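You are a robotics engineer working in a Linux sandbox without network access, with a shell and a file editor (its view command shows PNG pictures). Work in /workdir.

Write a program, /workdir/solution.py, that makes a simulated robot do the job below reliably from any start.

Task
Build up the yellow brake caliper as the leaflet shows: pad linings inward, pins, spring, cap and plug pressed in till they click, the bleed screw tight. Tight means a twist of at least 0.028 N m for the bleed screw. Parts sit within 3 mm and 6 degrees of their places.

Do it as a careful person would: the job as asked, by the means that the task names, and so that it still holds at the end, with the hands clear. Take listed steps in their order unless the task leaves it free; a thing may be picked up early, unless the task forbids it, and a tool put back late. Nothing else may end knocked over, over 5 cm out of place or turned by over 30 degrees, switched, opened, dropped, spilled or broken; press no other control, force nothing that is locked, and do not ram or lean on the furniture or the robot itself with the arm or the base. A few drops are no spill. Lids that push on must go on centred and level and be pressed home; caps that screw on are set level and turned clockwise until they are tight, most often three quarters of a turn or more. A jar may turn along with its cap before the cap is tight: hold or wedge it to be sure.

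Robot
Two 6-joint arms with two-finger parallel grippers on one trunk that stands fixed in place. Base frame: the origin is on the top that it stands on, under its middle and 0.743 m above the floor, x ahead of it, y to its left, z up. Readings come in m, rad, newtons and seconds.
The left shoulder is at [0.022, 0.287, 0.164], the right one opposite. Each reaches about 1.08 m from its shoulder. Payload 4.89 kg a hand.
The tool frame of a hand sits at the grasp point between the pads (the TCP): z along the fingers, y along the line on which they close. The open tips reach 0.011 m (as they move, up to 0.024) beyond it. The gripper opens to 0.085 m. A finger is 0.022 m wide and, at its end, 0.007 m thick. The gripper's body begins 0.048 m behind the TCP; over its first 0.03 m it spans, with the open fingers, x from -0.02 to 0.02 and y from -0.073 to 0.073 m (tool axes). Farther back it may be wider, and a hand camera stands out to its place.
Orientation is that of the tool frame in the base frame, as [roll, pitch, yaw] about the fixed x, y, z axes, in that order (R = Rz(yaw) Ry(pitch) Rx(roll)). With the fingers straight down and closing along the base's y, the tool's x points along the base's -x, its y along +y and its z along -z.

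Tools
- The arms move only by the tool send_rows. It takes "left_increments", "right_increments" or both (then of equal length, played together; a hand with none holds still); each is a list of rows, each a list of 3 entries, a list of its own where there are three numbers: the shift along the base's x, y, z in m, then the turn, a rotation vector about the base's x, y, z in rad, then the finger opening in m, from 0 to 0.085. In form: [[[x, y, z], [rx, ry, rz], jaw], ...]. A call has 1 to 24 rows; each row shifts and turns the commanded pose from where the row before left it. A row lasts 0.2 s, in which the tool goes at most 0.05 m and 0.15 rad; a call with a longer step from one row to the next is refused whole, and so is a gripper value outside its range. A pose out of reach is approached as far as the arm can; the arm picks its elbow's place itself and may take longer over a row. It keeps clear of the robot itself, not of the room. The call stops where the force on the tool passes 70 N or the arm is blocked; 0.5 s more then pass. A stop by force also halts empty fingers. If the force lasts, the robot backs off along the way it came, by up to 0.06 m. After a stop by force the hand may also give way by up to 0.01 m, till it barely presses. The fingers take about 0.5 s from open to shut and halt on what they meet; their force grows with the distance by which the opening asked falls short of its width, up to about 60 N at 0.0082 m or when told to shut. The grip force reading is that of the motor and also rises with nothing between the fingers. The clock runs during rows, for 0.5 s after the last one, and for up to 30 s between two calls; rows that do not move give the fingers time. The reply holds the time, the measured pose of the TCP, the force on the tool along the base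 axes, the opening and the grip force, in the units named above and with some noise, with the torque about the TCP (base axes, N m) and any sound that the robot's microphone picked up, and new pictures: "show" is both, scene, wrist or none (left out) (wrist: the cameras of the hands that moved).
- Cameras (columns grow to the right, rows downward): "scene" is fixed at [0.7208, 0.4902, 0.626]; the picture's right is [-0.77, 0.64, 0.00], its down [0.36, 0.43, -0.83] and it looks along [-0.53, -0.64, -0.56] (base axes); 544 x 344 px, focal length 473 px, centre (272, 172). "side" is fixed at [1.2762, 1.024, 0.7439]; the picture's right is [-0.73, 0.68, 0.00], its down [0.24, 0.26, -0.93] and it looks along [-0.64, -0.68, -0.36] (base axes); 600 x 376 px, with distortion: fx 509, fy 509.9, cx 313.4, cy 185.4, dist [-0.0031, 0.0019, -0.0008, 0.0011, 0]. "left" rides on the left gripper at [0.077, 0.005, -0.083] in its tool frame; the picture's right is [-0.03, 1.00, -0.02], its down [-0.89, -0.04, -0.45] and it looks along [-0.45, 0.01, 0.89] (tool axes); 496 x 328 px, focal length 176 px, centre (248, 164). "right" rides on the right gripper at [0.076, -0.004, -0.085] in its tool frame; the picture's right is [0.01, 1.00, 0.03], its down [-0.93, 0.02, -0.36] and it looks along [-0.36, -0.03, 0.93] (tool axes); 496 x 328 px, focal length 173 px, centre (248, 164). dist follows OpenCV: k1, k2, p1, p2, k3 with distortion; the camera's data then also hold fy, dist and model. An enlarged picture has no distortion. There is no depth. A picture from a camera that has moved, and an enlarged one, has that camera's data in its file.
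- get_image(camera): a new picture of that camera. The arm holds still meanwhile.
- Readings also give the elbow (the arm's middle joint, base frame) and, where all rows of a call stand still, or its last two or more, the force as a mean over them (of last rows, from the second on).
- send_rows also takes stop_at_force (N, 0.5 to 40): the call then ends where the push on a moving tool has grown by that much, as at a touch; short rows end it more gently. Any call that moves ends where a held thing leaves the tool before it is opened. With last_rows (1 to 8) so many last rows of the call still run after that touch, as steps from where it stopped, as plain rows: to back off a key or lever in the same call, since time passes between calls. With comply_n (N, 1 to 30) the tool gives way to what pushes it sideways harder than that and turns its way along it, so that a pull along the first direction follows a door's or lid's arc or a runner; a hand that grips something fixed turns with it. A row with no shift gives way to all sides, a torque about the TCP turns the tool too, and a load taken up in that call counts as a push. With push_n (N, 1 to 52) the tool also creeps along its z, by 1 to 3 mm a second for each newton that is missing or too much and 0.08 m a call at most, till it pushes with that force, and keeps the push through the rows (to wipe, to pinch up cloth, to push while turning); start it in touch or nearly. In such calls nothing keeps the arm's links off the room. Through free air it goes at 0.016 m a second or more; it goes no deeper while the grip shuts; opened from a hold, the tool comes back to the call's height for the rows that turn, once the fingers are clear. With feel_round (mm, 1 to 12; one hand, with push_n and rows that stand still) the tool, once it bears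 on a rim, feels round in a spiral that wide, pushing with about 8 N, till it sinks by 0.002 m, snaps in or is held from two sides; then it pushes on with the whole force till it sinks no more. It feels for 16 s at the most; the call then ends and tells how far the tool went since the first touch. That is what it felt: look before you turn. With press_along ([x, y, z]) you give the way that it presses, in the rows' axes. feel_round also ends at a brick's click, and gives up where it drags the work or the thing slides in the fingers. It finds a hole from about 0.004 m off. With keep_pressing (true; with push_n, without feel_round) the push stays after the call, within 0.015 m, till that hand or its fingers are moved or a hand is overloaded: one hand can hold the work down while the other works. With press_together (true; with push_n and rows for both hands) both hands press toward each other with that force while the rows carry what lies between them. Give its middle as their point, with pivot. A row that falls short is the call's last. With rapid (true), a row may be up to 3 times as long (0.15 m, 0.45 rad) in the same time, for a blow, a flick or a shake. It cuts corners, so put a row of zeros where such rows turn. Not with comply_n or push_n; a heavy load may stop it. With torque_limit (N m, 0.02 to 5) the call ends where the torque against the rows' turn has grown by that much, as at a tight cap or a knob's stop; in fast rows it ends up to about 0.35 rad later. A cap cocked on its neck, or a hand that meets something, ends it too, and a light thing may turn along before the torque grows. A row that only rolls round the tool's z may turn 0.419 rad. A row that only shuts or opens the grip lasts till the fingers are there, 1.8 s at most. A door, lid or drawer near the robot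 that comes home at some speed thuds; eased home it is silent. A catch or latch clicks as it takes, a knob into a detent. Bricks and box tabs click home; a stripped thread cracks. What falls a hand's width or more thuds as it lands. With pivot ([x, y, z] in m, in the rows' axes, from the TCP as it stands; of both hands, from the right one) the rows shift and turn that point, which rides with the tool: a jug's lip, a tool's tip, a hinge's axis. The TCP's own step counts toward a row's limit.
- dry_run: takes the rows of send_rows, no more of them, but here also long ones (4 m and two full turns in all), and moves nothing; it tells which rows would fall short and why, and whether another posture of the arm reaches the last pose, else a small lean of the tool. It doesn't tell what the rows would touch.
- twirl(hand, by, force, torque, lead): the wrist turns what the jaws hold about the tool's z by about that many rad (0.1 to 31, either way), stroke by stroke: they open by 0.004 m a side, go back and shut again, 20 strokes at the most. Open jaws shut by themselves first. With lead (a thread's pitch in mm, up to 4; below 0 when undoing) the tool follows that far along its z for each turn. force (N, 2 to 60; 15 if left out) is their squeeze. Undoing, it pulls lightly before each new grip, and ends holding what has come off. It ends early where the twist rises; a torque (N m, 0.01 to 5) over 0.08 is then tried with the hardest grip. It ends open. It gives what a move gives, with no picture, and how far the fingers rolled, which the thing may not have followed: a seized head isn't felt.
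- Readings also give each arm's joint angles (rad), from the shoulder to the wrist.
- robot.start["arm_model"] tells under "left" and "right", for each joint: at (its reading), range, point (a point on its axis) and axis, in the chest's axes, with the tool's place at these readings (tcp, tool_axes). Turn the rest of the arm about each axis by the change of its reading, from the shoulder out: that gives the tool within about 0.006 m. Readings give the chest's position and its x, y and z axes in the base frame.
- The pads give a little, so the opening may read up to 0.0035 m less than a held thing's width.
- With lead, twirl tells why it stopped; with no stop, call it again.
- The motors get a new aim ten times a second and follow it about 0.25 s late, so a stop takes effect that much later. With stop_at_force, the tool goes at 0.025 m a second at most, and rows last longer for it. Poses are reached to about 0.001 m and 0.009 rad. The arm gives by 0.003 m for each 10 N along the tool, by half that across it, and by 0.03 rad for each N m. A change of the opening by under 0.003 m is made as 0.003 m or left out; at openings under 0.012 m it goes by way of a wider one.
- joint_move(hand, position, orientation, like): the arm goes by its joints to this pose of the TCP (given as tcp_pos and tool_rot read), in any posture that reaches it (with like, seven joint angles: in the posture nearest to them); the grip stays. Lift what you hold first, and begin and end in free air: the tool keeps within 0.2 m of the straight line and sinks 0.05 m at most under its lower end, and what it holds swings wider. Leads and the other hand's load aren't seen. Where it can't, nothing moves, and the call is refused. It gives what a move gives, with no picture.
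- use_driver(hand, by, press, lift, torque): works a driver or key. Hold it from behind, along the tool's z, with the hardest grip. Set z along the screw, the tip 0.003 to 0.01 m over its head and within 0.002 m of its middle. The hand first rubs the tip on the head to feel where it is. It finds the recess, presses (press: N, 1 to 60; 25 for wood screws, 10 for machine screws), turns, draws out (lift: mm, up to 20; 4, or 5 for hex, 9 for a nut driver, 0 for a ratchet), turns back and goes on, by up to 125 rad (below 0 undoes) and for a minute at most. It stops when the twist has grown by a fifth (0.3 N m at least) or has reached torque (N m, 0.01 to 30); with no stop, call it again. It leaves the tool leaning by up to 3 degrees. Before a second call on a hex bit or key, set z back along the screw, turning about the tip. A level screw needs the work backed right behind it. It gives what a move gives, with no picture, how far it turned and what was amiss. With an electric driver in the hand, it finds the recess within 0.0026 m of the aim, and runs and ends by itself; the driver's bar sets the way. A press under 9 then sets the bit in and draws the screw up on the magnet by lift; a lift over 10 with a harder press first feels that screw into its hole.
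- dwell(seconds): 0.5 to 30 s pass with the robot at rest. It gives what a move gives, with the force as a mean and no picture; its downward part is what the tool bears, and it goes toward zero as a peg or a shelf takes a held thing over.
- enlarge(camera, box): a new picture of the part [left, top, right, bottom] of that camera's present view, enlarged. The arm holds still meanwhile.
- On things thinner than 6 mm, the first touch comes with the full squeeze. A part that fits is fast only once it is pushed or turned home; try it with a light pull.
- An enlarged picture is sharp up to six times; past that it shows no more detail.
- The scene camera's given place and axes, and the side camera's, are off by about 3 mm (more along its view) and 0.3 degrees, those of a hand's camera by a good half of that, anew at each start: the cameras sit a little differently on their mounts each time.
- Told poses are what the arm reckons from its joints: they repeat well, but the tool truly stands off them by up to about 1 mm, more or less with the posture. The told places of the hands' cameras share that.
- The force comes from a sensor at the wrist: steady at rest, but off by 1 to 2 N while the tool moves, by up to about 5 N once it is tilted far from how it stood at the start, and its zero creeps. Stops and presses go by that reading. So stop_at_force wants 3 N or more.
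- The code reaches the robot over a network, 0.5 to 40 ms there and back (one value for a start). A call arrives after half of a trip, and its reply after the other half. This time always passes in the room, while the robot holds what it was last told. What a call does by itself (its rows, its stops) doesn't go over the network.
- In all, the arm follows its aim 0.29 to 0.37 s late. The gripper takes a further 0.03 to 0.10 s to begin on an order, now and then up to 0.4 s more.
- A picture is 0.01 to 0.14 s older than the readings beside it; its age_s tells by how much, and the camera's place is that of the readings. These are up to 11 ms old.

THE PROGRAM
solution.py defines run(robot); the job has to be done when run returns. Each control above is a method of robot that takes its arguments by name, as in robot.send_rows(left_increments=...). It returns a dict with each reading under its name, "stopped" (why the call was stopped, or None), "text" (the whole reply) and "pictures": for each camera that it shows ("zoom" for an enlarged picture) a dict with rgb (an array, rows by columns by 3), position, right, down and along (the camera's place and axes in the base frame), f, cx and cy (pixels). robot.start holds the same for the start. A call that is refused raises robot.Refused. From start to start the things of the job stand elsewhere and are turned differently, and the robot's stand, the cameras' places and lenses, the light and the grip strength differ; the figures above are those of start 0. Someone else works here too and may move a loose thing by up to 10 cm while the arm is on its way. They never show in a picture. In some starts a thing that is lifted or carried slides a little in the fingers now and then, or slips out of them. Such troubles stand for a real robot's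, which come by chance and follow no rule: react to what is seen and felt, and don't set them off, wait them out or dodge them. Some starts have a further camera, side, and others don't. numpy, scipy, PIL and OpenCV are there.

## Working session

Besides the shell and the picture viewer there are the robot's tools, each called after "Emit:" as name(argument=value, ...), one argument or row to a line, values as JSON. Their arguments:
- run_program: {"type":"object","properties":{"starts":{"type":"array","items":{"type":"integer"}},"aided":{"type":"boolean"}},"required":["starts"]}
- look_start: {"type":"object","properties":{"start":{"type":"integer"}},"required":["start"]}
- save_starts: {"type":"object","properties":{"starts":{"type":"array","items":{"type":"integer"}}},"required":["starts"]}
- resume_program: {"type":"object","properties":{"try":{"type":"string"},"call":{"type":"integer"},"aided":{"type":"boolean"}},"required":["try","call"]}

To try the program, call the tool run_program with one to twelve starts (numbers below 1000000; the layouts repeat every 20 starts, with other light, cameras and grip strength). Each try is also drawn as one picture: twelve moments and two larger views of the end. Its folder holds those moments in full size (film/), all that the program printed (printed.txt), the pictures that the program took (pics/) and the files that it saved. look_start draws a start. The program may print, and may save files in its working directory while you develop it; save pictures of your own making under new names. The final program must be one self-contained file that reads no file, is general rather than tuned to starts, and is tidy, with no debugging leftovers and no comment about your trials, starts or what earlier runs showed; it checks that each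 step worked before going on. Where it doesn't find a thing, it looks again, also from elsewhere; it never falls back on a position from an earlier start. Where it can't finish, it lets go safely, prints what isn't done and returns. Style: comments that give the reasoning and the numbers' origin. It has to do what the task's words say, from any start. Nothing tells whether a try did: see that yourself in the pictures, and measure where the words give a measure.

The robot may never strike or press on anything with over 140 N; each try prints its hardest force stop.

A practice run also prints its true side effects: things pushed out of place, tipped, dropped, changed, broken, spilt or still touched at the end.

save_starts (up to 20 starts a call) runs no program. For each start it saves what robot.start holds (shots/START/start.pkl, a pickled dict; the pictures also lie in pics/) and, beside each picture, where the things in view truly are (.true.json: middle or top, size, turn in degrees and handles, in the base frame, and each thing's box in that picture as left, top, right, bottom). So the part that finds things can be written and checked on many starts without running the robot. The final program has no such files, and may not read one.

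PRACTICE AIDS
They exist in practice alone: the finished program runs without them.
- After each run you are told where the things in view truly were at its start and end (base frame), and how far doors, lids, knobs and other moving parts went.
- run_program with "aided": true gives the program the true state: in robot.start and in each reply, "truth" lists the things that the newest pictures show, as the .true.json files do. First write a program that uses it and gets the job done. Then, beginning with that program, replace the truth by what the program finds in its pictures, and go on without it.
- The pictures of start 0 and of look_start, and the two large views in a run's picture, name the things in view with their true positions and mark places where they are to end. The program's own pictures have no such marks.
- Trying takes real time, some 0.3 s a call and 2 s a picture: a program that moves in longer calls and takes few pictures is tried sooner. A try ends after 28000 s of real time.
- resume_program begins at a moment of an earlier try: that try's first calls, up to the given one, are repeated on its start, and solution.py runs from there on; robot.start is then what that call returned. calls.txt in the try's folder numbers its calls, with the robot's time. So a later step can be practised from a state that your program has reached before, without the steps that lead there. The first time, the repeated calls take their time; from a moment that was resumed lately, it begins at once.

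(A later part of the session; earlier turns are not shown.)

```bash
cd /workdir && wc -l src/*.py dev/*.py && cat mk.sh && cat src/a_head.py src/b_shape.py src/c_models.py
```

```text
    91 src/a_head.py
   113 src/b_shape.py
   145 src/c_models.py
    95 src/d_arm.py
   246 src/e_vision.py
   191 src/f_search.py
   143 src/g_rig.py
    76 src/h_room.py
   104 src/i_bench.py
   190 src/j_parts.py
   248 src/k_survey.py
   315 src/l_job.py
    21 dev/armv.py
    60 dev/base.py
    17 dev/cstat.py
    64 dev/debug.py
    45 dev/e1.py
    38 dev/e10.py
    15 dev/e11.py
    33 dev/e12.py
    18 dev/e13.py
    15 dev/e14.py
    14 dev/e2.py
    24 dev/e3.py
    17 dev/e4.py
    33 dev/e5.py
    37 dev/e6.py
    30 dev/e7.py
    38 dev/e8.py
    54 dev/e9.py
     4 dev/ed.py
    78 dev/fitdims.py
    22 dev/kin.py
    11 dev/leafv.py
    70 dev/lib.py
    27 dev/m_block.py
    33 dev/m_cal.py
    34 dev/m_cal2.py
    19 dev/m_fing.py
    31 dev/m_rack.py
    20 dev/m_rack2.py
    38 dev/mech.py
    13 dev/probe1.py
    12 dev/r1.py
     3 dev/sv.py
    17 dev/t10.py
    17 dev/t11.py
     9 dev/t12.py
    10 dev/t13.py
    30 dev/t14.py
    18 dev/t2.py
    16 dev/t3.py
    16 dev/t4.py
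    11 dev/t5.py
    28 dev/t6.py
    24 dev/t7.py
    20 dev/t8.py
    14 dev/t9.py
    34 dev/tri.py
    23 dev/ut.py
  3232 total
#!/bin/bash
# mk.sh [extra dev files]: builds solution.py from src (plus the extras)
cd /workdir; cat src/*.py > solution.py
for f in "$@"; do echo >> solution.py; cat dev/$f >> solution.py; done
python -m py_compile solution.py && wc -l solution.py
"""Builds up the yellow brake caliper: pads, pins, spring, bleed screw, inlet plug, dust cap."""
import collections
import functools
import itertools
import math

import cv2
import numpy as np
from scipy.spatial import ConvexHull, cKDTree
from scipy.spatial.distance import cdist
from scipy.spatial.transform import Rotation

MM = 0.001
DEG = math.pi / 180
X, Y, Z = np.eye(3)
ZERO = np.zeros(3)
HANDS = ("left", "right")
OTHER = {"left": "right", "right": "left"}


class Trouble(Exception):
    """A step did not work out as it should; the text says what was seen or felt."""


# ---------------------------------------------------------------------------------------------
# Poses
# ---------------------------------------------------------------------------------------------

def norm(v):
    return float(np.linalg.norm(v))


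def unit(v):
    return v / np.maximum(np.linalg.norm(v, axis=-1, keepdims=True), 1e-12)


def wrap(angle):
    return (angle + math.pi) % (2 * math.pi) - math.pi


def turn(vector):
    """The matrix of a rotation vector."""
    return cv2.Rodrigues(np.asarray(vector, float))[0]


def turn_between(first, second):
    """The rotation vector, about the base's axes, that takes one orientation into the other."""
    return Rotation.from_matrix(second @ first.T).as_rotvec()


class Pose:
    """A frame: its origin p, its axes as the columns of R, and the size s of what it carries."""

    def __init__(self, p=ZERO, R=np.eye(3), s=1.0):
        self.p, self.R, self.s = np.array(p, float), np.array(R, float), float(s)

    def __matmul__(self, inner):
        return Pose(self.out(inner.p), self.R @ inner.R, self.s * inner.s)

    def out(self, points):
        """Points given in this frame, in the frame around it."""
        return self.p + self.s * np.asarray(points, float) @ self.R.T

    def into(self, points):
        return (np.asarray(points, float) - self.p) @ self.R / self.s

    def inverse(self):
        return Pose(self.into(ZERO), self.R.T, 1 / self.s)

    def shifted(self, by):
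        return Pose(self.p + by, self.R, self.s)

    @property
    def yaw(self):
        return math.atan2(self.R[1, 0], self.R[0, 0])

    @property
    def lean(self):
        """The angle between this frame's z and the vertical."""
        return math.acos(np.clip(self.R[2, 2], -1, 1))


def upright(p, yaw, s=1.0):
    return Pose(p, turn(yaw * Z), s)


def pointing_down(yaw):
    """The tool's axes with the fingers straight down and the camera's side facing along yaw."""
    return turn(yaw * Z) @ np.diag([1.0, -1.0, -1.0])


# ---------------------------------------------------------------------------------------------
# Shapes: things as sets of convex solids, from which their visible edges follow
# ---------------------------------------------------------------------------------------------

def box(xs, ys, zs):
    return np.array(list(itertools.product(xs, ys, zs)), float)


def prism(outline, ys):
    """An outline in the x-z plane, drawn out along y."""
    return np.array([(x, y, z) for x, z in outline for y in ys], float)


def circle(centre, axis, radius, corners=32):
    """A circle about the x (0), y (1) or z (2) axis."""
    angles = np.arange(corners) * 2 * math.pi / corners
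    points = np.tile(np.array(centre, float), (corners, 1))
    points[:, (axis + 1) % 3] += radius * np.cos(angles)
    points[:, (axis + 2) % 3] += radius * np.sin(angles)
    return points


def turned(centre, axis, profile, corners=32):
    """A convex turned part; profile lists (place along the axis, radius)."""
    return np.vstack([circle(np.array(centre, float) + at * np.eye(3)[axis], axis, radius, corners)
                      for at, radius in profile])


def mirrored(outline):
    return list(outline) + [(-x, z) for x, z in outline]


class Shape:
    """solids: corner lists in mm. loops: (closed line, the way it faces), such as a hole's rim.
    blinds: solids that hide what is behind them but whose own edges are too soft to measure.
    patch: the shape of that piece whose colour tells the thing, where it is not all of one colour."""

    def __init__(self, solids, loops=(), blinds=(), patch=None):
        edges, self.hulls, self.triangles, self.patch = [], [], [], patch or self
        for number, corners in enumerate(list(solids) + list(blinds)):
            hull = ConvexHull(corners * MM)
            middle = hull.points.mean(0)
            reach = np.linalg.norm(hull.points - middle, axis=1).max()
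            self.hulls.append((np.unique(hull.equations.round(7), axis=0), middle, reach))
            self.triangles += list(hull.points[hull.simplices])
            if number >= len(solids):
                continue
            normals = hull.equations[:, :3]
            for i, triangle in enumerate(hull.simplices):
                for k, j in enumerate(hull.neighbors[i]):
                    if j > i and normals[i] @ normals[j] < 0.99999:
                        edges.append((*hull.points[np.delete(triangle, k)], normals[i], normals[j]))
        self.corners = np.vstack(list(solids) + list(blinds)) * MM
        self.middle = (self.corners.min(0) + self.corners.max(0)) / 2
        self.radius = np.linalg.norm(self.corners - self.middle, axis=1).max()
        # Faces that meet at under 25 degrees belong to a round surface: only its outline shows.
        sharp = [first @ second < math.cos(25 * DEG) for _, _, first, second in edges]
        for line, facing in loops:
            edges += [(a, b, facing, facing) for a, b in zip(line * MM, np.roll(line * MM, 1, 0))]
            sharp += [True] * len(line)
        self.start, self.end, self.face_a, self.face_b = (np.array(v) for v in zip(*edges))
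        self.sharp = np.array(sharp)

    def skin(self):
        """Points all over the surface, about 4 mm apart: what the arms have to keep clear of."""
        points = []
        for a, b, c in self.triangles:
            u, v = (np.linspace(0, 1, 2 + int(norm(side) / (3 * MM))) for side in (b - a, c - a))
            u, v = (w.reshape(-1, 1) for w in np.meshgrid(u, v))
            points.append((a + u * (b - a) + v * (c - a))[(u + v)[:, 0] <= 1.001])
        points = np.vstack(points)
        return points[np.unique((points / (4 * MM)).round(), axis=0, return_index=True)[1]]

    def clearance(self, points):
        """How far the points stay outside this shape, at the least."""
        return min((points @ planes[:, :3].T + planes[:, 3]).max(1).min() for planes, _, _ in self.hulls)

    def hides(self, eye, points, grown=-0.05 * MM):
        """Which points are hidden from the eye by this shape, grown by so much all round."""
        hidden = np.zeros(len(points), bool)
        rays = eye - points
        ways = unit(rays)
        if not np.any(np.linalg.norm(np.cross(self.middle - points, ways), axis=1) < self.radius):
            return hidden
        for planes, middle, reach in self.hulls:
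            passing = np.linalg.norm(np.cross(middle - points, ways), axis=1)
            near = np.flatnonzero(~hidden & (passing < reach + 2 * max(grown, 0)))
            if not len(near):
                continue
            height = points[near] @ planes[:, :3].T + planes[:, 3] - grown
            climb = rays[near] @ planes[:, :3].T + 1e-12
            crossing = -height / climb
            enters = np.where(climb < 0, crossing, 0).max(1).clip(0)
            leaves = np.where(climb > 0, crossing, 1).min(1).clip(None, 1)
            hidden[near] = enters < leaves
        return hidden

    def edges(self, eye, spacing):
        """Points along the edges that show from the eye, and the edges' directions there."""
        front_a = np.sum((eye - self.start) * self.face_a, 1) > 0
        front_b = np.sum((eye - self.start) * self.face_b, 1) > 0
        shown = (front_a != front_b) | (self.sharp & front_a)
        start, run = self.start[shown], (self.end - self.start)[shown]
        lengths = np.linalg.norm(run, axis=1)
        ends = np.cumsum(lengths)
        marks = np.arange(spacing / 2, ends[-1], spacing)
        edge = np.searchsorted(ends, marks)
        points = start[edge] + run[edge] * (1 - (ends[edge] - marks) / lengths[edge])[:, None]
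        seen = ~self.hides(eye, points)
        return points[seen], unit(run[edge][seen])


# All measures below are in mm at size 1 and were taken from calibrated close-up pictures. The
# caliper, its parts and their holders share one size factor, which is measured at run time.

# Caliper: origin on the bench under its middle, x along the disc, y the way that the pins go in.
BOSS_X, BOSS_Y, BOSS_TOP = 53.45, 43.95, 100.8
PIN_X, PIN_Z, WASHER_Y = 22.95, 95.15, -40.05
WALL_Y, DISC_Y, BRIDGE_TOP = 26.5, 10.7, 91.5


def caliper_shape():
    def wall(inset, top):
        return mirrored([(66.7 - inset / 2, top), (69.7 - inset, top - 3 + inset / 2),
                         (69.7 - inset, 45.4), (46.9 - inset / 2, 23.4 + inset)])

    arc = [(130 * math.sin(a), 130 * math.cos(a) - 57.55) for a in np.linspace(-0.32, 0.32, 13)]
    solids = [prism(arc + mirrored([(40, 24)]), (-DISC_Y, DISC_Y)),
              box((-100.25, 100.25), (-71.7, 71.7), (0, 6))]
    blinds = [box((-45, 45), (-30, 30), (23, 32)), box((-88, 88), (-11, 11), (6, 45))]
    loops = []
    for side in (-1, 1):
        boss, washer = (side * BOSS_X, BOSS_Y, 0), (side * PIN_X, 0, PIN_Z)
        bridge = [(39.5, BRIDGE_TOP), (63, BRIDGE_TOP), (68.7, 85.8), (68.7, 76), (37, 76), (37, 86)]
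        solids += [
            turned(boss, 2, [(70, 9.3), (BOSS_TOP, 9.3)]),
            turned(washer, 1, [(-38.4, 6.8), (WASHER_Y, 6.8)]),
            prism([(side * x, z) for x, z in bridge], (-32.5, 32.5)),
            np.vstack([prism(wall(0, 78.8), [side * 26.6]), prism(wall(2, 79.15), [side * 53.45]),
                       prism(wall(0, 81.15), [side * 29.5, side * 51.45])]),
            turned((0, 0, 53.5), 1, [(side * 45, 24.8), (side * 58.2, 24.8), (side * 62.1, 21)])]
        blinds.append(box((side * 36.9, side * 69), (-30, 30), (29, 77)))
        loops += [(circle((side * BOSS_X, BOSS_Y, BOSS_TOP), 2, 4.9), Z),
                  (circle((side * PIN_X, WASHER_Y, PIN_Z), 1, 4.25), -Y)]
        loops += [(circle((0, side * WALL_Y, 53.5), 1, r), -side * Y) for r in (20.4, 12.75)]
        for end in (-1, 1):
            lug_ys = (end * WALL_Y, end * 38.3)
            solids += [
                np.vstack([turned(washer, 1, [(y, 7) for y in lug_ys]),
                           box((side * PIN_X - 7, side * PIN_X + 7), lug_ys, [77])]),
                turned((side * 57.4, 0, 62.45), 1, [(end * 53, 7.15), (end * 56.7, 7.15)], 12)[1::2]]
            loops.append((circle((side * 90.2, end * 61.1, 7), 2, 7.8), Z))
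    return Shape(solids, loops, blinds)


# Pad: origin at the top of the back plate, in the middle; the lining faces -y.
PAD_HEIGHT, PLATE_HALF, LINING_Y = 71.6, 2.36, -11.9


def pad_shape():
    plate = mirrored([(32.3, -PAD_HEIGHT), (35.85, -68), (35.85, -24.2), (31.55, -5.2), (26.85, 0)])
    lining = [(0.9, -71), (29.7, -71), (31.8, -69), (31.8, -32.8), (22.3, -29.5), (0.9, -27.1)]
    return Shape([prism(plate, (-PLATE_HALF, PLATE_HALF))] +
                 [prism([(side * x, z) for x, z in lining], (LINING_Y, -PLATE_HALF))
                  for side in (-1, 1)])


# Rack and block: origin on the bench under the middle. The places on them are those of the parts'
# own origins.
RACK_SLOT_Y, RACK_FLOOR = 33.4, 12.3
BLOCK_TOP, CRADLE_XS, CRADLE_Y, CRADLE_Z = 18.5, (-71.25, -23.35), -40.55, 31.35


def rack_shape():
    rails = [box((-42.8, 42.8), (slot * RACK_SLOT_Y + side * 8.7, slot * RACK_SLOT_Y + side * 15.7),
                 (11, 27.6)) for slot in (-1, 1) for side in (-1, 1)]
    return Shape([box((-52.55, 52.55), (-62.15, 62.15), (0, RACK_FLOOR))] + rails)


def block_shape():
    posts = [box((x + side * 3.4, x + side * 10.1), (end * 20.3, end * 27.4), (17, 31.95))
             for x in CRADLE_XS for side in (-1, 1) for end in (-1, 1)]
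    return Shape([box((-100.2, 100.2), (-71.25, 71.25), (0, BLOCK_TOP))] + posts)


# Spring: origin under its middle, level with its feet; x along it. Only the upper face shines,
# so the sheet is drawn thinner than it is.
SPRING_HEIGHT = 26.2


def spring_shape():
    half = [(7.35, SPRING_HEIGHT), (9.15, 9.9), (30.9, 9.9), (38.4, 1.3), (48.1, 1.3)]
    line = np.array([(-x, z) for x, z in half[::-1]] + half)
    strips = [(a, b, unit(b - a)[::-1] * (0.2, -0.2)) for a, b in zip(line, line[1:])]
    return Shape([prism([a, b, b + under, a + under], (-10.55, 10.55)) for a, b, under in strips])


def leaflet_shape():
    """Origin under the middle; the printed board leans back by 30 degrees, towards +y."""
    board = prism([(-95, 0), (-92, 0), (58, 261.5), (56, 262.5)], (-207, 207))
    ribs = [prism([(-90, 2), (79, 2), (8, 174)], (x - 1, x + 1)) for x in (-124, 124)]
    base = box((-92, 95), (-207, 207), (0, 2))
    return Shape([solid[:, [1, 0, 2]] for solid in (board, base)],
                 blinds=[rib[:, [1, 0, 2]] for rib in ribs])


# Pin: origin where the shank leaves the head, x towards the point.
PIN_LENGTH, HEAD_LENGTH = 80.0, 11.0
PIN_HEAD = turned(ZERO, 0, [(-HEAD_LENGTH, 4.55), (0, 4.55)])
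PIN = Shape([turned(ZERO, 0, [(0, 2.5), (75, 2.5), (PIN_LENGTH, 1)]), PIN_HEAD], patch=Shape([PIN_HEAD]))

# Screw, plug and cap: origin in the middle of the top, z up.
SCREW_LENGTH, PLUG_LENGTH, CAP_LENGTH = 30.5, 22.7, 14.0
SCREW = Shape([turned(ZERO, 2, [(0, 2.35), (-4.1, 3.45), (-7, 3.45)]),
               turned(ZERO, 2, [(-11, 6.1), (-20.2, 6.1)], 6),
               turned(ZERO, 2, [(-20, 4.1), (-28, 4.1), (-SCREW_LENGTH, 2.5)])],
              blinds=[turned(ZERO, 2, [(-7, 2.6), (-11, 2.6)], 12)])
PLUG = Shape([turned(ZERO, 2, [(0, 6.2), (-11.5, 6.2)]),
              turned(ZERO, 2, [(-11.5, 8.6), (-13.3, 8.6)]),
              turned(ZERO, 2, [(-13, 4.4), (-PLUG_LENGTH, 4.0)])])
# The cap is dead black, so its top is drawn rounded: then only its outline counts.
CAP = Shape([turned(ZERO, 2, [(1.8 * math.cos(a) - 1.8, 4.6 + 1.8 * math.sin(a))
                              for a in np.linspace(0, math.pi / 2, 5)] + [(-CAP_LENGTH, 6.4)])])
CALIPER, PAD, SPRING = caliper_shape(), pad_shape(), spring_shape()
RACK, BLOCK, LEAFLET = rack_shape(), block_shape(), leaflet_shape()

# The robot's mast, in the base frame: its leaning pole, its neck, and the bracket that juts from it.
MAST_POLE = np.vstack([circle((0, 0, 80), 2, 20.5), circle((-170, 0, 800), 2, 20.5)])
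MAST_STEM = Shape([MAST_POLE, turned(ZERO, 2, [(0, 30), (90, 30)])])
MAST_VIEW = Shape([MAST_POLE, turned(ZERO, 2, [(0, 50), (45, 50)]), box((-100, 73), (-26, 26), (86, 106))])

CORNER_X, CORNER_RADIUS = 6.05, 4.95  # the fingertips' rounded corners


def finger_reach(gap):
    """How far the fingertips stand beyond the TCP: the linkage swings them out as they shut."""
    return MM * np.interp(gap / MM, [0, 10, 20, 30, 40, 50, 60, 70, 85.3],
                          [24.2, 24.33, 24.0, 23.4, 22.3, 20.8, 18.8, 16.2, 10.96])


def gripper_shape(gap):
    """The gripper in the tool frame. Only the two pads are measured; the linkage just hides."""
    half, tip = gap / MM / 2 * 1.004, finger_reach(gap) / MM
    corner = [(CORNER_X + CORNER_RADIUS * math.cos(a), tip - CORNER_RADIUS * (1 - math.sin(a)))
              for a in np.linspace(0, math.pi / 2, 6)]
    outline = mirrored([(11, tip - 37.5)] + corner)
    solids, blinds = [], [box((-32, 32), (-40, 40), (-130, -66))]
    for side in (-1, 1):
        solids += [prism(outline, (side * (half + a), side * (half + b)))
                   for a, b in ((0, 1.56), (1.56, 6.62))]
        knuckle = box((-15, 15), (side * (half + 1), side * (half + 22)), (tip - 60, tip - 39))
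        blinds += [box((-8.5, 8.5), (side * (half + 6.8), side * (half + 16)), (tip - 40, tip - 5)),
                   np.vstack([knuckle, box((-21, 21), (side * 5, side * 72), (-90, -62))])]
    return Shape(solids, blinds=blinds, patch=Shape(solids))
```

```bash
cd /workdir && cat src/d_arm.py src/e_vision.py src/f_search.py
```

```text
# ---------------------------------------------------------------------------------------------
# The arms as strings of balls. Lengths are from the robot's arm model, girths from pictures with
# some 15 mm added; the left arm is the mirror image of the right one.
# ---------------------------------------------------------------------------------------------

SHOULDER = np.array([0.06, -0.42, 0.164])
UPPER_ARM, FOREARM, WRIST_SIDE, WRIST_LINK, TOOL_LENGTH = 0.425, 0.392, 0.134, 0.1, 0.242
MIRROR = {"right": np.array([1, 1, 1]), "left": np.array([1, -1, 1])}
# Swing, lift, elbow and roll, each a little short of its stop.
LOWEST, HIGHEST = np.array([-2.9, -1.6, 0.15, -2.98]), np.array([2.9, 1.9, 2.82, 2.98])


def string(start, end, radius):
    """Balls (x, y, z, radius) that overlap along a line."""
    count = 2 + int(norm(np.subtract(end, start)) / (0.6 * radius))
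    return np.column_stack([np.linspace(start, end, count), np.full(count, radius)])


# The mast between the arms, as the robot's own guard has it: foot, leaning pole and head.
MAST = np.vstack([string(0.02 * Z, 0.04 * Z, 0.05), string(0.08 * Z, (-0.17, 0, 0.8), 0.039),
                  [(-0.12, 0, 0.85, 0.11)]])


@functools.lru_cache(maxsize=None)
def hand_balls(gap):
    """In the tool frame: the camera with its bracket and the gripper's body, then the fingers."""
    half, tip = gap / MM / 2, finger_reach(gap) / MM
    body = [(85, 0, -97, 28), (55, 0, -120, 20), (-20, 0, -115, 20), (0, 0, -100, 38)]
    finger = [(0, 30, -75, 28), (0, 46 + half / 5, -55, 20), (0, half + 22, tip - 60, 18),
              (0, half + 12, tip - 40, 14), (0, half + 7, tip - 25, 10)]
    finger += [(x * side, half + y, tip - z, radius) for side in (-1, 1)
               for x, y, z, radius in ((4, 7, 12, 7), (6, 3.3, 4, 3.5))]
    return MM * np.array(body + finger + [(x, -y, z, radius) for x, y, z, radius in finger])


class Posture:
    """How an arm stands, elbow up, with its tool at a pose. reached is False where it cannot."""

    def __init__(self, hand, tool):
        self.hand, self.tool = hand, tool
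        mirror = MIRROR[hand]
        across, along = tool.R[:, 0] * mirror, tool.R[:, 2] * mirror
        wrist = tool.p * mirror - TOOL_LENGTH * along - SHOULDER
        spread = math.hypot(wrist[0], wrist[1])
        self.swing = math.atan2(wrist[1], wrist[0]) - math.asin(min(1, WRIST_SIDE / (spread + 1e-9)))
        ahead = np.array([math.cos(self.swing), math.sin(self.swing), 0])
        aside = np.array([-ahead[1], ahead[0], 0])
        link = unit(np.cross(along, aside))
        self.roll = math.atan2(np.cross(across, link) @ along, -link @ across)
        far = wrist - WRIST_LINK * link - WRIST_SIDE * aside
        bend = (far @ far - UPPER_ARM ** 2 - FOREARM ** 2) / (2 * UPPER_ARM * FOREARM)
        bend = math.acos(min(1, max(-1, bend)))
        lift = math.atan2(far @ ahead, far[2]) - math.atan2(
            FOREARM * math.sin(bend), UPPER_ARM + FOREARM * math.cos(bend))
        angles = np.array([self.swing, lift, bend, self.roll])
        self.reached = (spread > WRIST_SIDE + 0.02 and abs(along @ aside) < 0.95
                        and bool(np.all((angles > LOWEST) & (angles < HIGHEST))))
        up = math.sin(lift) * ahead + math.cos(lift) * Z
        self.limbs = [[(-0.13 * Z, ZERO, 0.07)],
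                      [(0.138 * aside - 0.017 * up, 0.138 * aside + 0.43 * up, 0.075)],
                      [(UPPER_ARM * up + 0.02 * aside, far, 0.056), (far, far + WRIST_SIDE * aside, 0.05)],
                      [(wrist - 0.115 * link, wrist, 0.05), (wrist - 0.015 * along, wrist + 0.11 * along, 0.045)]]

    def arm(self):
        """Four groups of balls: shoulder, upper arm, forearm, wrist."""
        return [(np.vstack([string(*limb) for limb in group]) + (*SHOULDER, 0)) * (*MIRROR[self.hand], 1)
                for group in self.limbs]

    def carried(self, balls):
        """Balls given in the tool frame, in the base frame."""
        return np.column_stack([self.tool.out(balls[:, :3]), balls[:, 3]])


def held_out(hand, swing, reach, height, roll):
    """The pose of a tool that points down, from its arm's swing and roll and its reach and height."""
    p = SHOULDER * (1, 1, 0) + turn(swing * Z) @ (reach, WRIST_SIDE, height)
    return Pose(p * MIRROR[hand], pointing_down((swing + math.pi - roll) * MIRROR[hand][1]))


def bearings(hand, tool):
    """The inverse of held_out; a tool that leans is taken as if it were set upright."""
    x, y, _ = tool.p * MIRROR[hand] - SHOULDER
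    reach = math.sqrt(max(x * x + y * y - WRIST_SIDE ** 2, 1e-4))
    swing = math.atan2(y, x) - math.atan2(WRIST_SIDE, reach)
    yaw = math.atan2(tool.R[1, 0] + tool.R[0, 1], tool.R[0, 0] - tool.R[1, 1])
    roll = Posture(hand, tool).roll
    return np.array([swing, reach, tool.p[2], roll + wrap(swing + math.pi - yaw * MIRROR[hand][1] - roll)])


def gaps_between(balls, others):
    """For each ball, the free distance to the nearest of the others."""
    return (cdist(balls[:, :3], others[:, :3]) - others[:, 3]).min(1) - balls[:, 3]


# ---------------------------------------------------------------------------------------------
# Measuring: a shape's edges are drawn onto those in the pictures, by least squares
# ---------------------------------------------------------------------------------------------

def tool_pose(readings, hand):
    return Pose(readings[f"{hand}_tcp_pos"],
                Rotation.from_euler("xyz", readings[f"{hand}_tool_rot"]).as_matrix())


class Camera:
    """Holds how far a camera truly sits from where it is told to, in its own axes."""

    def __init__(self, name, picture):
        self.name = name
        self.f, self.centre = picture["f"], np.array([picture["cx"], picture["cy"]], float)
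        self.size = np.array(picture["rgb"].shape[1::-1], float)
        self.reset()

    def reset(self):
        """Back to the stated errors: 3 mm (more along the view) and 0.3 degrees, half on a hand."""
        stated = np.array([3 * MM, 3 * MM, 6 * MM] + [0.3 * DEG] * 3) * (0.6 if self.name in HANDS else 1)
        self.error, self.knowledge = np.zeros(6), np.diag(stated ** -2)

    def true_pose(self, told):
        return told @ Pose(self.error[:3], turn(self.error[3:]))


class Shot:
    """One picture, with how the arms stood when it was taken."""

    def __init__(self, camera, picture, readings):
        self.camera = camera
        self.tools = {hand: tool_pose(readings, hand) for hand in HANDS}
        self.fingers = {hand: Body(gripper_shape(round(readings[f"{hand}_finger_gap"], 4)), Pose(), hand)
                        for hand in HANDS}
        postures = [Posture(hand, self.tools[hand]) for hand in HANDS]
        self.arms = np.vstack([balls * (1, 1, 1, 0.85) for posture in postures for balls in posture.arm] +
                              [posture.carried(hand_balls(0)[:4]) for posture in postures
                               if posture.hand != camera.name])
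        self.rgb = np.asarray(picture["rgb"], np.uint8)
        self.size = np.array(self.rgb.shape[1::-1])
        # The told centre counts from the picture's corner, an index from its first pixel's middle.
        self.f, self.centre = picture["f"], np.array([picture["cx"], picture["cy"]]) - 0.5
        if picture.get("dist") is not None:
            plain = np.array([[self.f, 0, self.centre[0]], [0, self.f, self.centre[1]], Z])
            lens = plain.copy()
            lens[1, 1] = picture.get("fy", self.f)
            self.rgb = cv2.undistort(self.rgb, lens, np.array(picture["dist"], float), None, plain)
        axes = np.column_stack([picture["right"], picture["down"], picture["along"]])
        self.told = Pose(picture["position"], axes)

    @property
    def pose(self):
        return self.camera.true_pose(self.told)

    def project(self, points):
        local = self.pose.into(points)
        return self.centre + self.f * local[..., :2] / np.maximum(local[..., 2:], 1e-4)

    def at_height(self, pixel, heights):
        """The points at these heights that lie on a pixel's ray."""
        eye, ray = self.pose.p, self.pose.R @ (*(pixel - self.centre) / self.f, 1)
        return eye + np.multiply.outer((heights - eye[2]) / ray[2], ray)

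    def inside(self, pixels, border=2):
        return np.all((pixels >= border) & (pixels <= self.size - 1 - border), axis=-1)

    def smooth(self, blur):
        """The blurred picture, and the colour slope per pixel that its grain alone gives."""
        image = cv2.GaussianBlur(self.rgb.astype(np.float32), (0, 0), blur)
        grain = np.median(np.linalg.norm(np.diff(image[::4], axis=1), axis=2))
        return image, max(float(grain), 0.3 / blur)

    def shows(self, points, covers=(), own=None):
        """Which points lie in the picture and are hidden neither by the robot nor by the covers."""
        eye = self.pose.p
        shown = self.inside(self.project(points), 3)
        rays, balls = points[shown] - eye, self.arms[:, :3] - eye
        depths = unit(rays) @ balls.T
        between = (depths > 0) & (depths < np.linalg.norm(rays, axis=1, keepdims=True))
        shown[shown] = ~np.any(between & (np.sum(balls ** 2, 1) - depths ** 2 < self.arms[:, 3] ** 2), 1)
        for cover in (*self.fingers.values(), Body(MAST_VIEW, Pose()), *covers):
            if cover is not own:
                frame = cover.pose_in(self)
                shown[shown] = ~cover.shape.hides(frame.into(eye), frame.into(points[shown]))
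        return shown

    def scale(self, point):
        """Pixels per metre at that point."""
        return self.f / max(self.pose.into(point)[2], 0.02)


def sample(image, pixels):
    """The picture's values at pixel places of any array shape."""
    flat = np.asarray(pixels, np.float32).reshape(-1, 2).clip(-1e4, 1e4)
    grid = np.vstack([flat, np.zeros((1024 - len(flat) % 1024, 2), np.float32)]).reshape(-1, 1024, 2)
    values = cv2.remap(image, grid, None, cv2.INTER_LINEAR, borderMode=cv2.BORDER_REPLICATE)
    return values.reshape(-1, *image.shape[2:])[:len(flat)].reshape(
        np.shape(pixels)[:-1] + image.shape[2:])


class Body:
    """A shape at a pose: in the base frame, or in the tool frame of the hand that carries it."""

    def __init__(self, shape, pose, hand=None):
        self.shape, self.pose, self.hand = shape, pose, hand
        self.match = 0.0  # the share of its visible edges that the last fit found in the pictures
        self.points = 0   # how many edge points that was judged on

    def pose_in(self, shot):
        return shot.tools[self.hand] @ self.pose if self.hand else self.pose


def doubt(shift=0.0, rise=0.0, lean=0.0, yaw=0.0, size=0.0):
    """How far a pose may be off before a fit: x, y, z, the turns about them, and the size."""
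    return np.array([shift, shift, rise, lean, lean, yaw, size])


def outline(body, shot, others=(), spacing=3.0):
    """The body's visible edge points: in space, in the picture, and the edges' normals there."""
    pose = body.pose_in(shot)
    points, ways = body.shape.edges(pose.into(shot.pose.p), spacing / shot.scale(pose.out(body.shape.middle)))
    points, ways = pose.out(points), ways @ pose.R.T
    keep = shot.shows(points, others, body)
    points, ways = points[keep], ways[keep]
    pixels = shot.project(points)
    along = unit(shot.project(points + 1e-4 * ways) - pixels)
    return points, pixels, along[:, ::-1] * (1, -1)


def nearest_edges(shot, pixels, normals, reach):
    """Along each normal, the offset in pixels of the likeliest edge, and how clear it is (0..1)."""
    step = max(0.5, reach / 12)
    blur = 0.7 if step < 0.9 else 1.4 if step < 2 else 2.8
    image, grain = shot.smooth(blur)
    count = math.ceil(reach / step) + 2
    offsets = np.arange(-count, count + 1) * step
    along = normals[:, None, ::-1] * (2 * blur, -2 * blur)
    line = pixels[:, None] + offsets[:, None] * normals[:, None]
    before, on, after = (sample(image, line + side * along) for side in (-1, 0, 1))
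    profile = (before + on + after) / 3
    slope = np.linalg.norm(profile[:, 2:] - profile[:, :-2], axis=2) / (2 * step)
    # An edge that crosses ours, or mere texture, changes along ours as well.
    sideways = np.linalg.norm(after - before, axis=2)[:, 2:-2] / (4 * blur)
    offsets = offsets[2:-2]
    left, peak, right = slope[:, :-2], slope[:, 1:-1], slope[:, 2:]
    strength = np.where((peak > left) & (peak >= right), peak - 1.5 * sideways - grain, 0).clip(0)
    best = (np.sqrt(strength) * np.exp(-(offsets / reach) ** 2)).argmax(1)
    left, peak, right, strength = (v[np.arange(len(best)), best] for v in (left, peak, right, strength))
    between = 0.5 * (left - right) / np.minimum(left - 2 * peak + right, -1e-6)
    return offsets[best] + step * between.clip(-0.5, 0.5), (strength / (3 * grain + 1.5 / blur)).clip(0, 1)


def edge_equations(body, shot, others, reach):
    """For each edge point: its miss in pixels, a weight, and how the miss changes with the body's
    7 and the camera's 6 unknowns. The last value is the reach in pixels."""
    pose, camera = body.pose_in(shot), shot.pose
    points, pixels, normals = outline(body, shot, others)
    if not len(points):
        return None
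    local = camera.into(points)
    pixel_reach = max(1.8, reach * shot.f / np.median(local[:, 2]))
    misses, weights = nearest_edges(shot, pixels, normals, pixel_reach)
    pull = np.column_stack([normals, -np.sum(normals * local[:, :2], 1) / local[:, 2]])
    pull *= shot.f / local[:, 2:]
    frame = shot.tools[body.hand].R if body.hand else np.eye(3)
    push, arm = pull @ camera.R.T @ frame, (points - pose.p) @ frame
    by_body = np.column_stack([push, np.cross(arm, push), np.sum(arm * push, 1)])
    return misses, weights, by_body, np.hstack([-pull, np.cross(pull, local)]), pixel_reach


# How far a fit searches in each of its rounds, for a body known to 4 mm or to 1.5 mm.
NEAR, FINE = MM * np.array([4, 3, 2, 1.2, 0.7]), MM * np.array([2, 1.2, 0.6])


def fit(body, shots, doubts, reaches, others=(), calibrate=False, hinge=None):
    """Moves the body onto its edges in the shots, searching so far (m) in each round. The doubts
    hold at the origin and along the axes of hinge, where something holds the body there. With
    calibrate, the cameras' mounting errors are solved too, with the finger pads as a gauge."""
    first = body.pose
    cameras = list({shot.camera: None for shot in shots}) if calibrate else []
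    errors = [camera.error.copy() for camera in cameras]
    count = 7 + 6 * len(cameras)
    prior = np.zeros((count, count))
    motion = np.eye(7)
    if hinge:
        motion[:3, :3] = motion[3:6, 3:6] = hinge.R.T
        motion[:3, 3:6] = hinge.R.T @ np.cross(np.eye(3), hinge.p - first.p).T
    prior[:7, :7] = motion.T @ np.diag(np.maximum(doubts, 1e-6) ** -2.0) @ motion
    for i, camera in enumerate(cameras):
        prior[7 + 6 * i:13 + 6 * i, 7 + 6 * i:13 + 6 * i] = camera.knowledge
    total, system = np.zeros(count), prior
    for reach in reaches:
        blocks = []
        for shot in shots:
            gauges = [shot.fingers[shot.camera.name]] if calibrate and shot.camera.name in HANDS else []
            for thing in [body] + gauges:
                found = edge_equations(thing, shot, others, reach)
                if found is None:
                    continue
                misses, weights, by_body, by_camera, pixel_reach = found
                slopes = np.zeros((len(misses), count))
                slopes[:, :7] = by_body * (thing is body)
                if calibrate:
                    at = 7 + 6 * cameras.index(shot.camera)
                    slopes[:, at:at + 6] = by_camera
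                blocks.append((misses, weights, slopes, np.full(len(misses), pixel_reach / 3.5)))
        if not blocks:
            break
        misses, weights, slopes, spread = (np.concatenate(v) for v in zip(*blocks))
        step = np.zeros(count)
        for widen in (3, 2, 1.5, 1, 1, 1):
            # Neighbouring points err alike, so each counts for a ninth; far misses for less.
            trust = weights / (9 * spread ** 2) / (1 + ((misses - slopes @ step) / (widen * spread)) ** 2) ** 2
            system = slopes.T @ (slopes * trust[:, None]) + prior
            step = np.linalg.solve(system, slopes.T @ (trust * misses) - prior @ total)
        total += step
        body.pose = Pose(first.p + total[:3], turn(total[3:6]) @ first.R, first.s * (1 + total[6]))
        for i, camera in enumerate(cameras):
            camera.error = errors[i] + total[7 + 6 * i:13 + 6 * i]
    for i, camera in enumerate(cameras):
        own = slice(7 + 6 * i, 13 + 6 * i)
        camera.knowledge = np.linalg.inv(np.linalg.inv(system)[own, own])
    return judge(body, shots, others)


def calibrated_fit(body, shots, doubts, reaches, others=()):
    """A fit that solves the mounting errors of the shots' cameras afresh."""
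    for shot in shots:
        shot.camera.reset()
    return fit(body, shots, doubts, reaches, others, calibrate=True)


def judge(body, shots, others=(), slack=0.35 * MM):
    """Sets and returns the share of the body's edges that lie on an edge in the pictures."""
    hits = [np.zeros(0)]
    for shot in shots:
        found = edge_equations(body, shot, others, 1.5 * slack)
        if found is not None:
            hits.append(found[1] * (np.abs(found[0]) < found[4] / 1.5))
    hits = np.concatenate(hits)
    body.points, body.match = len(hits), float(hits.sum() / max(len(hits), 12))
    return body.match


# ---------------------------------------------------------------------------------------------
# Searching: colour tells roughly where a thing may be, its edges tell whether it is there
# ---------------------------------------------------------------------------------------------

# Ranges of log(blue / red), log(green / red) and log(brightness), wide enough for any camera's cast.
YELLOW = ((-9, -1.2), (-0.8, 0), (3.4, 9))
WOOD = ((-1.15, -0.45), (-0.5, -0.13), (3.9, 9))
PAPER = ((-0.4, 0), (-0.25, 0.08), (4.4, 9))
STEEL = ((-0.45, 0.06), (-0.3, 0.07), (4.2, 9))
BENCH = ((0.04, 0.7), (0.02, 0.5), (3.3, 5.15))
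BRASS = ((-2.3, -0.45), (-0.6, 0), (3.4, 9))
RED = ((-9, -0.7), (-9, -0.7), (3.3, 9))
BLACK = ((-0.55, 0.13), (-0.35, 0.1), (0, 4.3))
DRAB = ((-0.65, 0.08), (-0.35, 0.1), (0, 4.9))
CELL = 6 * MM
BENCH_GRID = np.stack(np.meshgrid(np.arange(-0.45, 0.9, CELL), np.arange(-0.75, 0.75, CELL), [0.0],
                                  indexing="ij"), -1)[:, :, 0]


def likeness(rgb, colour):
    """How well (0..1) pixel values fit a colour's ranges."""
    red, green, blue = np.moveaxis(np.log(rgb + 4), -1, 0)
    result = 1
    for value, (low, high), soft in zip((blue - red, green - red, np.log(rgb.mean(-1) + 4)), colour,
                                        (0.12, 0.08, 0.3)):
        result = result * (0.5 + np.minimum(value - low, high - value) / soft).clip(0, 1)
    return result


class ColourMap:
    """What several pictures agree on about the colours at some height over the whole bench."""

    def __init__(self, shots, bench):
        self.shots, self.bench = shots, bench

    def level(self, height):
        """For each picture: what it shows over the grid at this height, and how much that counts."""
        points = BENCH_GRID + (self.bench + height) * Z
        views = []
        for shot in self.shots:
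            sparse = points[::3, ::3]
            shown = shot.shows(sparse.reshape(-1, 3)).reshape(sparse.shape[:2])
            # A steep view counts for more: less stands in its way.
            steep = unit(shot.pose.p - sparse)[..., 2].clip(0.2)
            weight = cv2.resize((shown * steep).astype(np.float32), points.shape[1::-1])
            views.append((sample(shot.smooth(0.7)[0], shot.project(points)), weight))
        return views

    def of(self, colour, height):
        """The share of the views that show this colour. For the bare bench one view is enough,
        since a thing beside it may stand in the way of the others."""
        views = self.level(height)
        if colour == BENCH:
            return np.max([likeness(rgb, colour) * (2 * weight).clip(0, 1) for rgb, weight in views], 0)
        return sum(likeness(rgb, colour) * weight for rgb, weight in views) / (
            0.1 + sum(weight for _, weight in views))

    def places(self, shape, colour, size, known=()):
        """Upright poses of a thing, the likeliest first: it has its colour, the bench shows around
        it, and no known thing stands there."""
        body = shape.skin[shape.skin[:, 2] > 0.3 * shape.corners[:, 2].max()]
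        body = size * body[np.linspace(0, len(body) - 1, 60).astype(int)]
        step = max(0.02, round(body[:, 2].max() / 4, 2))
        angles = np.arange(24) * 15 * DEG
        ring = np.column_stack([np.cos(angles), np.sin(angles), 0 * angles])
        ring /= np.abs(ring).max(1, keepdims=True)
        half, share = size * shape.corners.max(0), functools.cache(self.of)

        def mean_over(points, tint, yaw):
            return sum(np.roll(share(tint, step * round(z / step)), (-round(x / CELL), -round(y / CELL)), (0, 1))
                       for x, y, z in points @ turn(yaw * Z).T) / len(points)

        scores = np.array([(0.1 + mean_over(body, colour, yaw)) * (
            mean_over(ring * (1.1 * half + 0.01), BENCH, yaw) - mean_over(ring * 0.75 * half, BENCH, yaw) / 2)
            for yaw in angles])
        for thing in known:
            local = thing.pose.into(BENCH_GRID)[..., :2]
            scores[:, np.all(np.abs(local) < thing.shape.corners[:, :2].max(0) + 0.01, 2)] = 0
        while True:
            yaw, row, column = np.unravel_index(scores.argmax(), scores.shape)
            place = BENCH_GRID[row, column]
            yield upright(place + self.bench * Z, angles[yaw], size)
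            scores[:, np.linalg.norm(BENCH_GRID - place, axis=2) < min(0.05, 0.6 * shape.radius)] = 0


def edge_field(shot, blur):
    """Per pixel, the way that the picture's edges run near it, as a vector of twice their angle."""
    image, grain = shot.smooth(0.7)
    down, right = np.gradient(image, axis=(0, 1))
    xx, yy, xy = (np.sum(a * b, 2) for a, b in ((right, right), (down, down), (right, down)))
    field = np.dstack([xx - yy, 2 * xy]) / (xx + yy + (2 * grain + 2) ** 2)[..., None]
    field = cv2.GaussianBlur(field, (0, 0), blur) * math.sqrt(1 + blur ** 2 / 2)
    field[[0, -1]] = field[:, [0, -1]] = 0
    return field


@functools.lru_cache(maxsize=8)
def colour_field(shot, colour):
    field = likeness(shot.smooth(0.7)[0], colour).astype(np.float32)
    field[[0, -1]] = field[:, [0, -1]] = 0
    return field


def blobs(shot, colour, breadth):
    """The pixels where a patch of this colour and about this breadth differs from what lies on all
    sides of it, the plainest first. A mere edge bends the picture's values one way only."""
    values = cv2.GaussianBlur(np.log(shot.rgb.astype(np.float32) + 4), (0, 0), breadth / 3)
    (yy, xy), (_, xx) = (np.gradient(slope, axis=(0, 1)) for slope in np.gradient(values, axis=(0, 1)))
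    contrast = np.sqrt((xx * yy - xy ** 2).clip(0)).sum(2) * breadth ** 2
    contrast *= cv2.GaussianBlur(colour_field(shot, colour), (0, 0), breadth / 4)
    while contrast.max() > 0.25:
        pixel = cv2.minMaxLoc(contrast)[3]
        yield np.array(pixel, float)
        cv2.circle(contrast, pixel, round(1.3 * breadth), 0, -1)


def face_points(shape, pose, shot, others):
    """Some points of a shape's coloured patch that nothing else hides."""
    skin = shape.patch.skin
    points = pose.out(0.85 * skin[np.linspace(0, len(skin) - 1, 24).astype(int)] + 0.15 * shape.patch.middle)
    return points[shot.shows(points, others)]


def tint(body, shot, colour, others):
    """The share of a body that has this colour in the shot."""
    points = face_points(body.shape, body.pose_in(shot), shot, others)
    return sample(colour_field(shot, colour), shot.project(points)).sum() / max(len(points), 4)


def plainness(body, shot, ground, others):
    """How surely (0..1) a matched body is the real thing: its edges are found, it is not mostly
    hidden, and the colour of what it is meant to lie on shows around it."""
    shown = len(outline(body, shot, others)[0]) / max(len(outline(body, shot)[0]), 1)
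    rim = cv2.convexHull(shot.project(body.pose.out(body.shape.corners)).astype(np.float32))[:, 0]
    margin = 5 * MM * shot.scale(body.pose.p)
    around = np.vstack([np.linspace(a, b, 1 + int(norm(b - a))) + margin * unit(b - a)[::-1] * (-1, 1)
                        for a, b in zip(rim, np.roll(rim, 1, 0))])
    return body.match * min(1, shown / 0.7) * min(1, 0.6 + 0.5 * sample(colour_field(shot, ground), around).mean())


def sweep(shape, poses, shots, reach, step, others=(), colour=None):
    """Slides each pose over a level grid, so far each way. Returns for each one its best score and
    place, the best first."""
    line = step * np.arange(-round(reach / step), round(reach / step) + 1)
    results = []
    for pose in poses:
        shifts = box(line, line, [0])
        for twin in (other for other in others if other.shape is shape):
            apart = pose.out(shape.middle) + shifts - twin.pose.out(shape.middle)
            shifts = shifts[np.linalg.norm(apart, axis=1) > 0.02]
        weights = np.ones(len(shifts))
        if colour and len(shifts):
            points = face_points(shape, pose, shots[0], others)
            weights = 1 + sample(colour_field(shots[0], colour), shots[0].project(points + shifts[:, None])).sum(1)
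            likeliest = np.argsort(-weights)[:400]
            shifts, weights = shifts[likeliest], weights[likeliest]
        scores = np.zeros(len(shifts))
        for shot in shots:
            scale = shot.scale(pose.out(shape.middle))
            points, _, normals = outline(Body(shape, pose), shot, others, scale * shape.radius / 7)
            if len(points):
                field = edge_field(shot, 2 ** (round(2 * math.log2(max(0.5, 0.5 * step * scale))) / 2))
                twice = np.column_stack([normals[:, 0] ** 2 - normals[:, 1] ** 2, 2 * normals.prod(1)])
                scores += np.einsum("spk,pk->s", sample(field, shot.project(points + shifts[:, None])), twice)
        if len(shifts):
            results.append(((scores * weights).max(), pose.shifted(shifts[(scores * weights).argmax()])))
    return sorted(results, key=lambda result: -result[0])


def spun(pose, angles):
    """The pose turned about the vertical by each of the angles, in degrees."""
    return [Pose(pose.p, turn(angle * DEG * Z) @ pose.R, pose.s) for angle in angles]


def match_among(shape, poses, shots, reach, doubts, others=(), colour=None):
    """The body that fits the shots best, out of those found by sliding the poses so far."""
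    step = 1.3 * MM + shape.radius / 55
    bodies = [Body(shape, pose) for _, pose in sweep(shape, poses, shots, reach, step, others, colour)[:4]]
    for body in bodies:
        fit(body, shots, doubts, step * np.array([2, 1.5, 1, 0.7, 0.4]), others)
    return max(bodies, key=lambda body: body.match, default=Body(shape, None))


def right_way_round(body, shots, doubts, others=()):
    """Settles the way that a nearly symmetric thing faces, by fitting it both ways."""
    twin = Body(body.shape, spun(body.pose, [180])[0])
    if fit(twin, shots, doubts, NEAR, others) > fit(body, shots, doubts, NEAR, others):
        body.pose, body.match = twin.pose, twin.match
```

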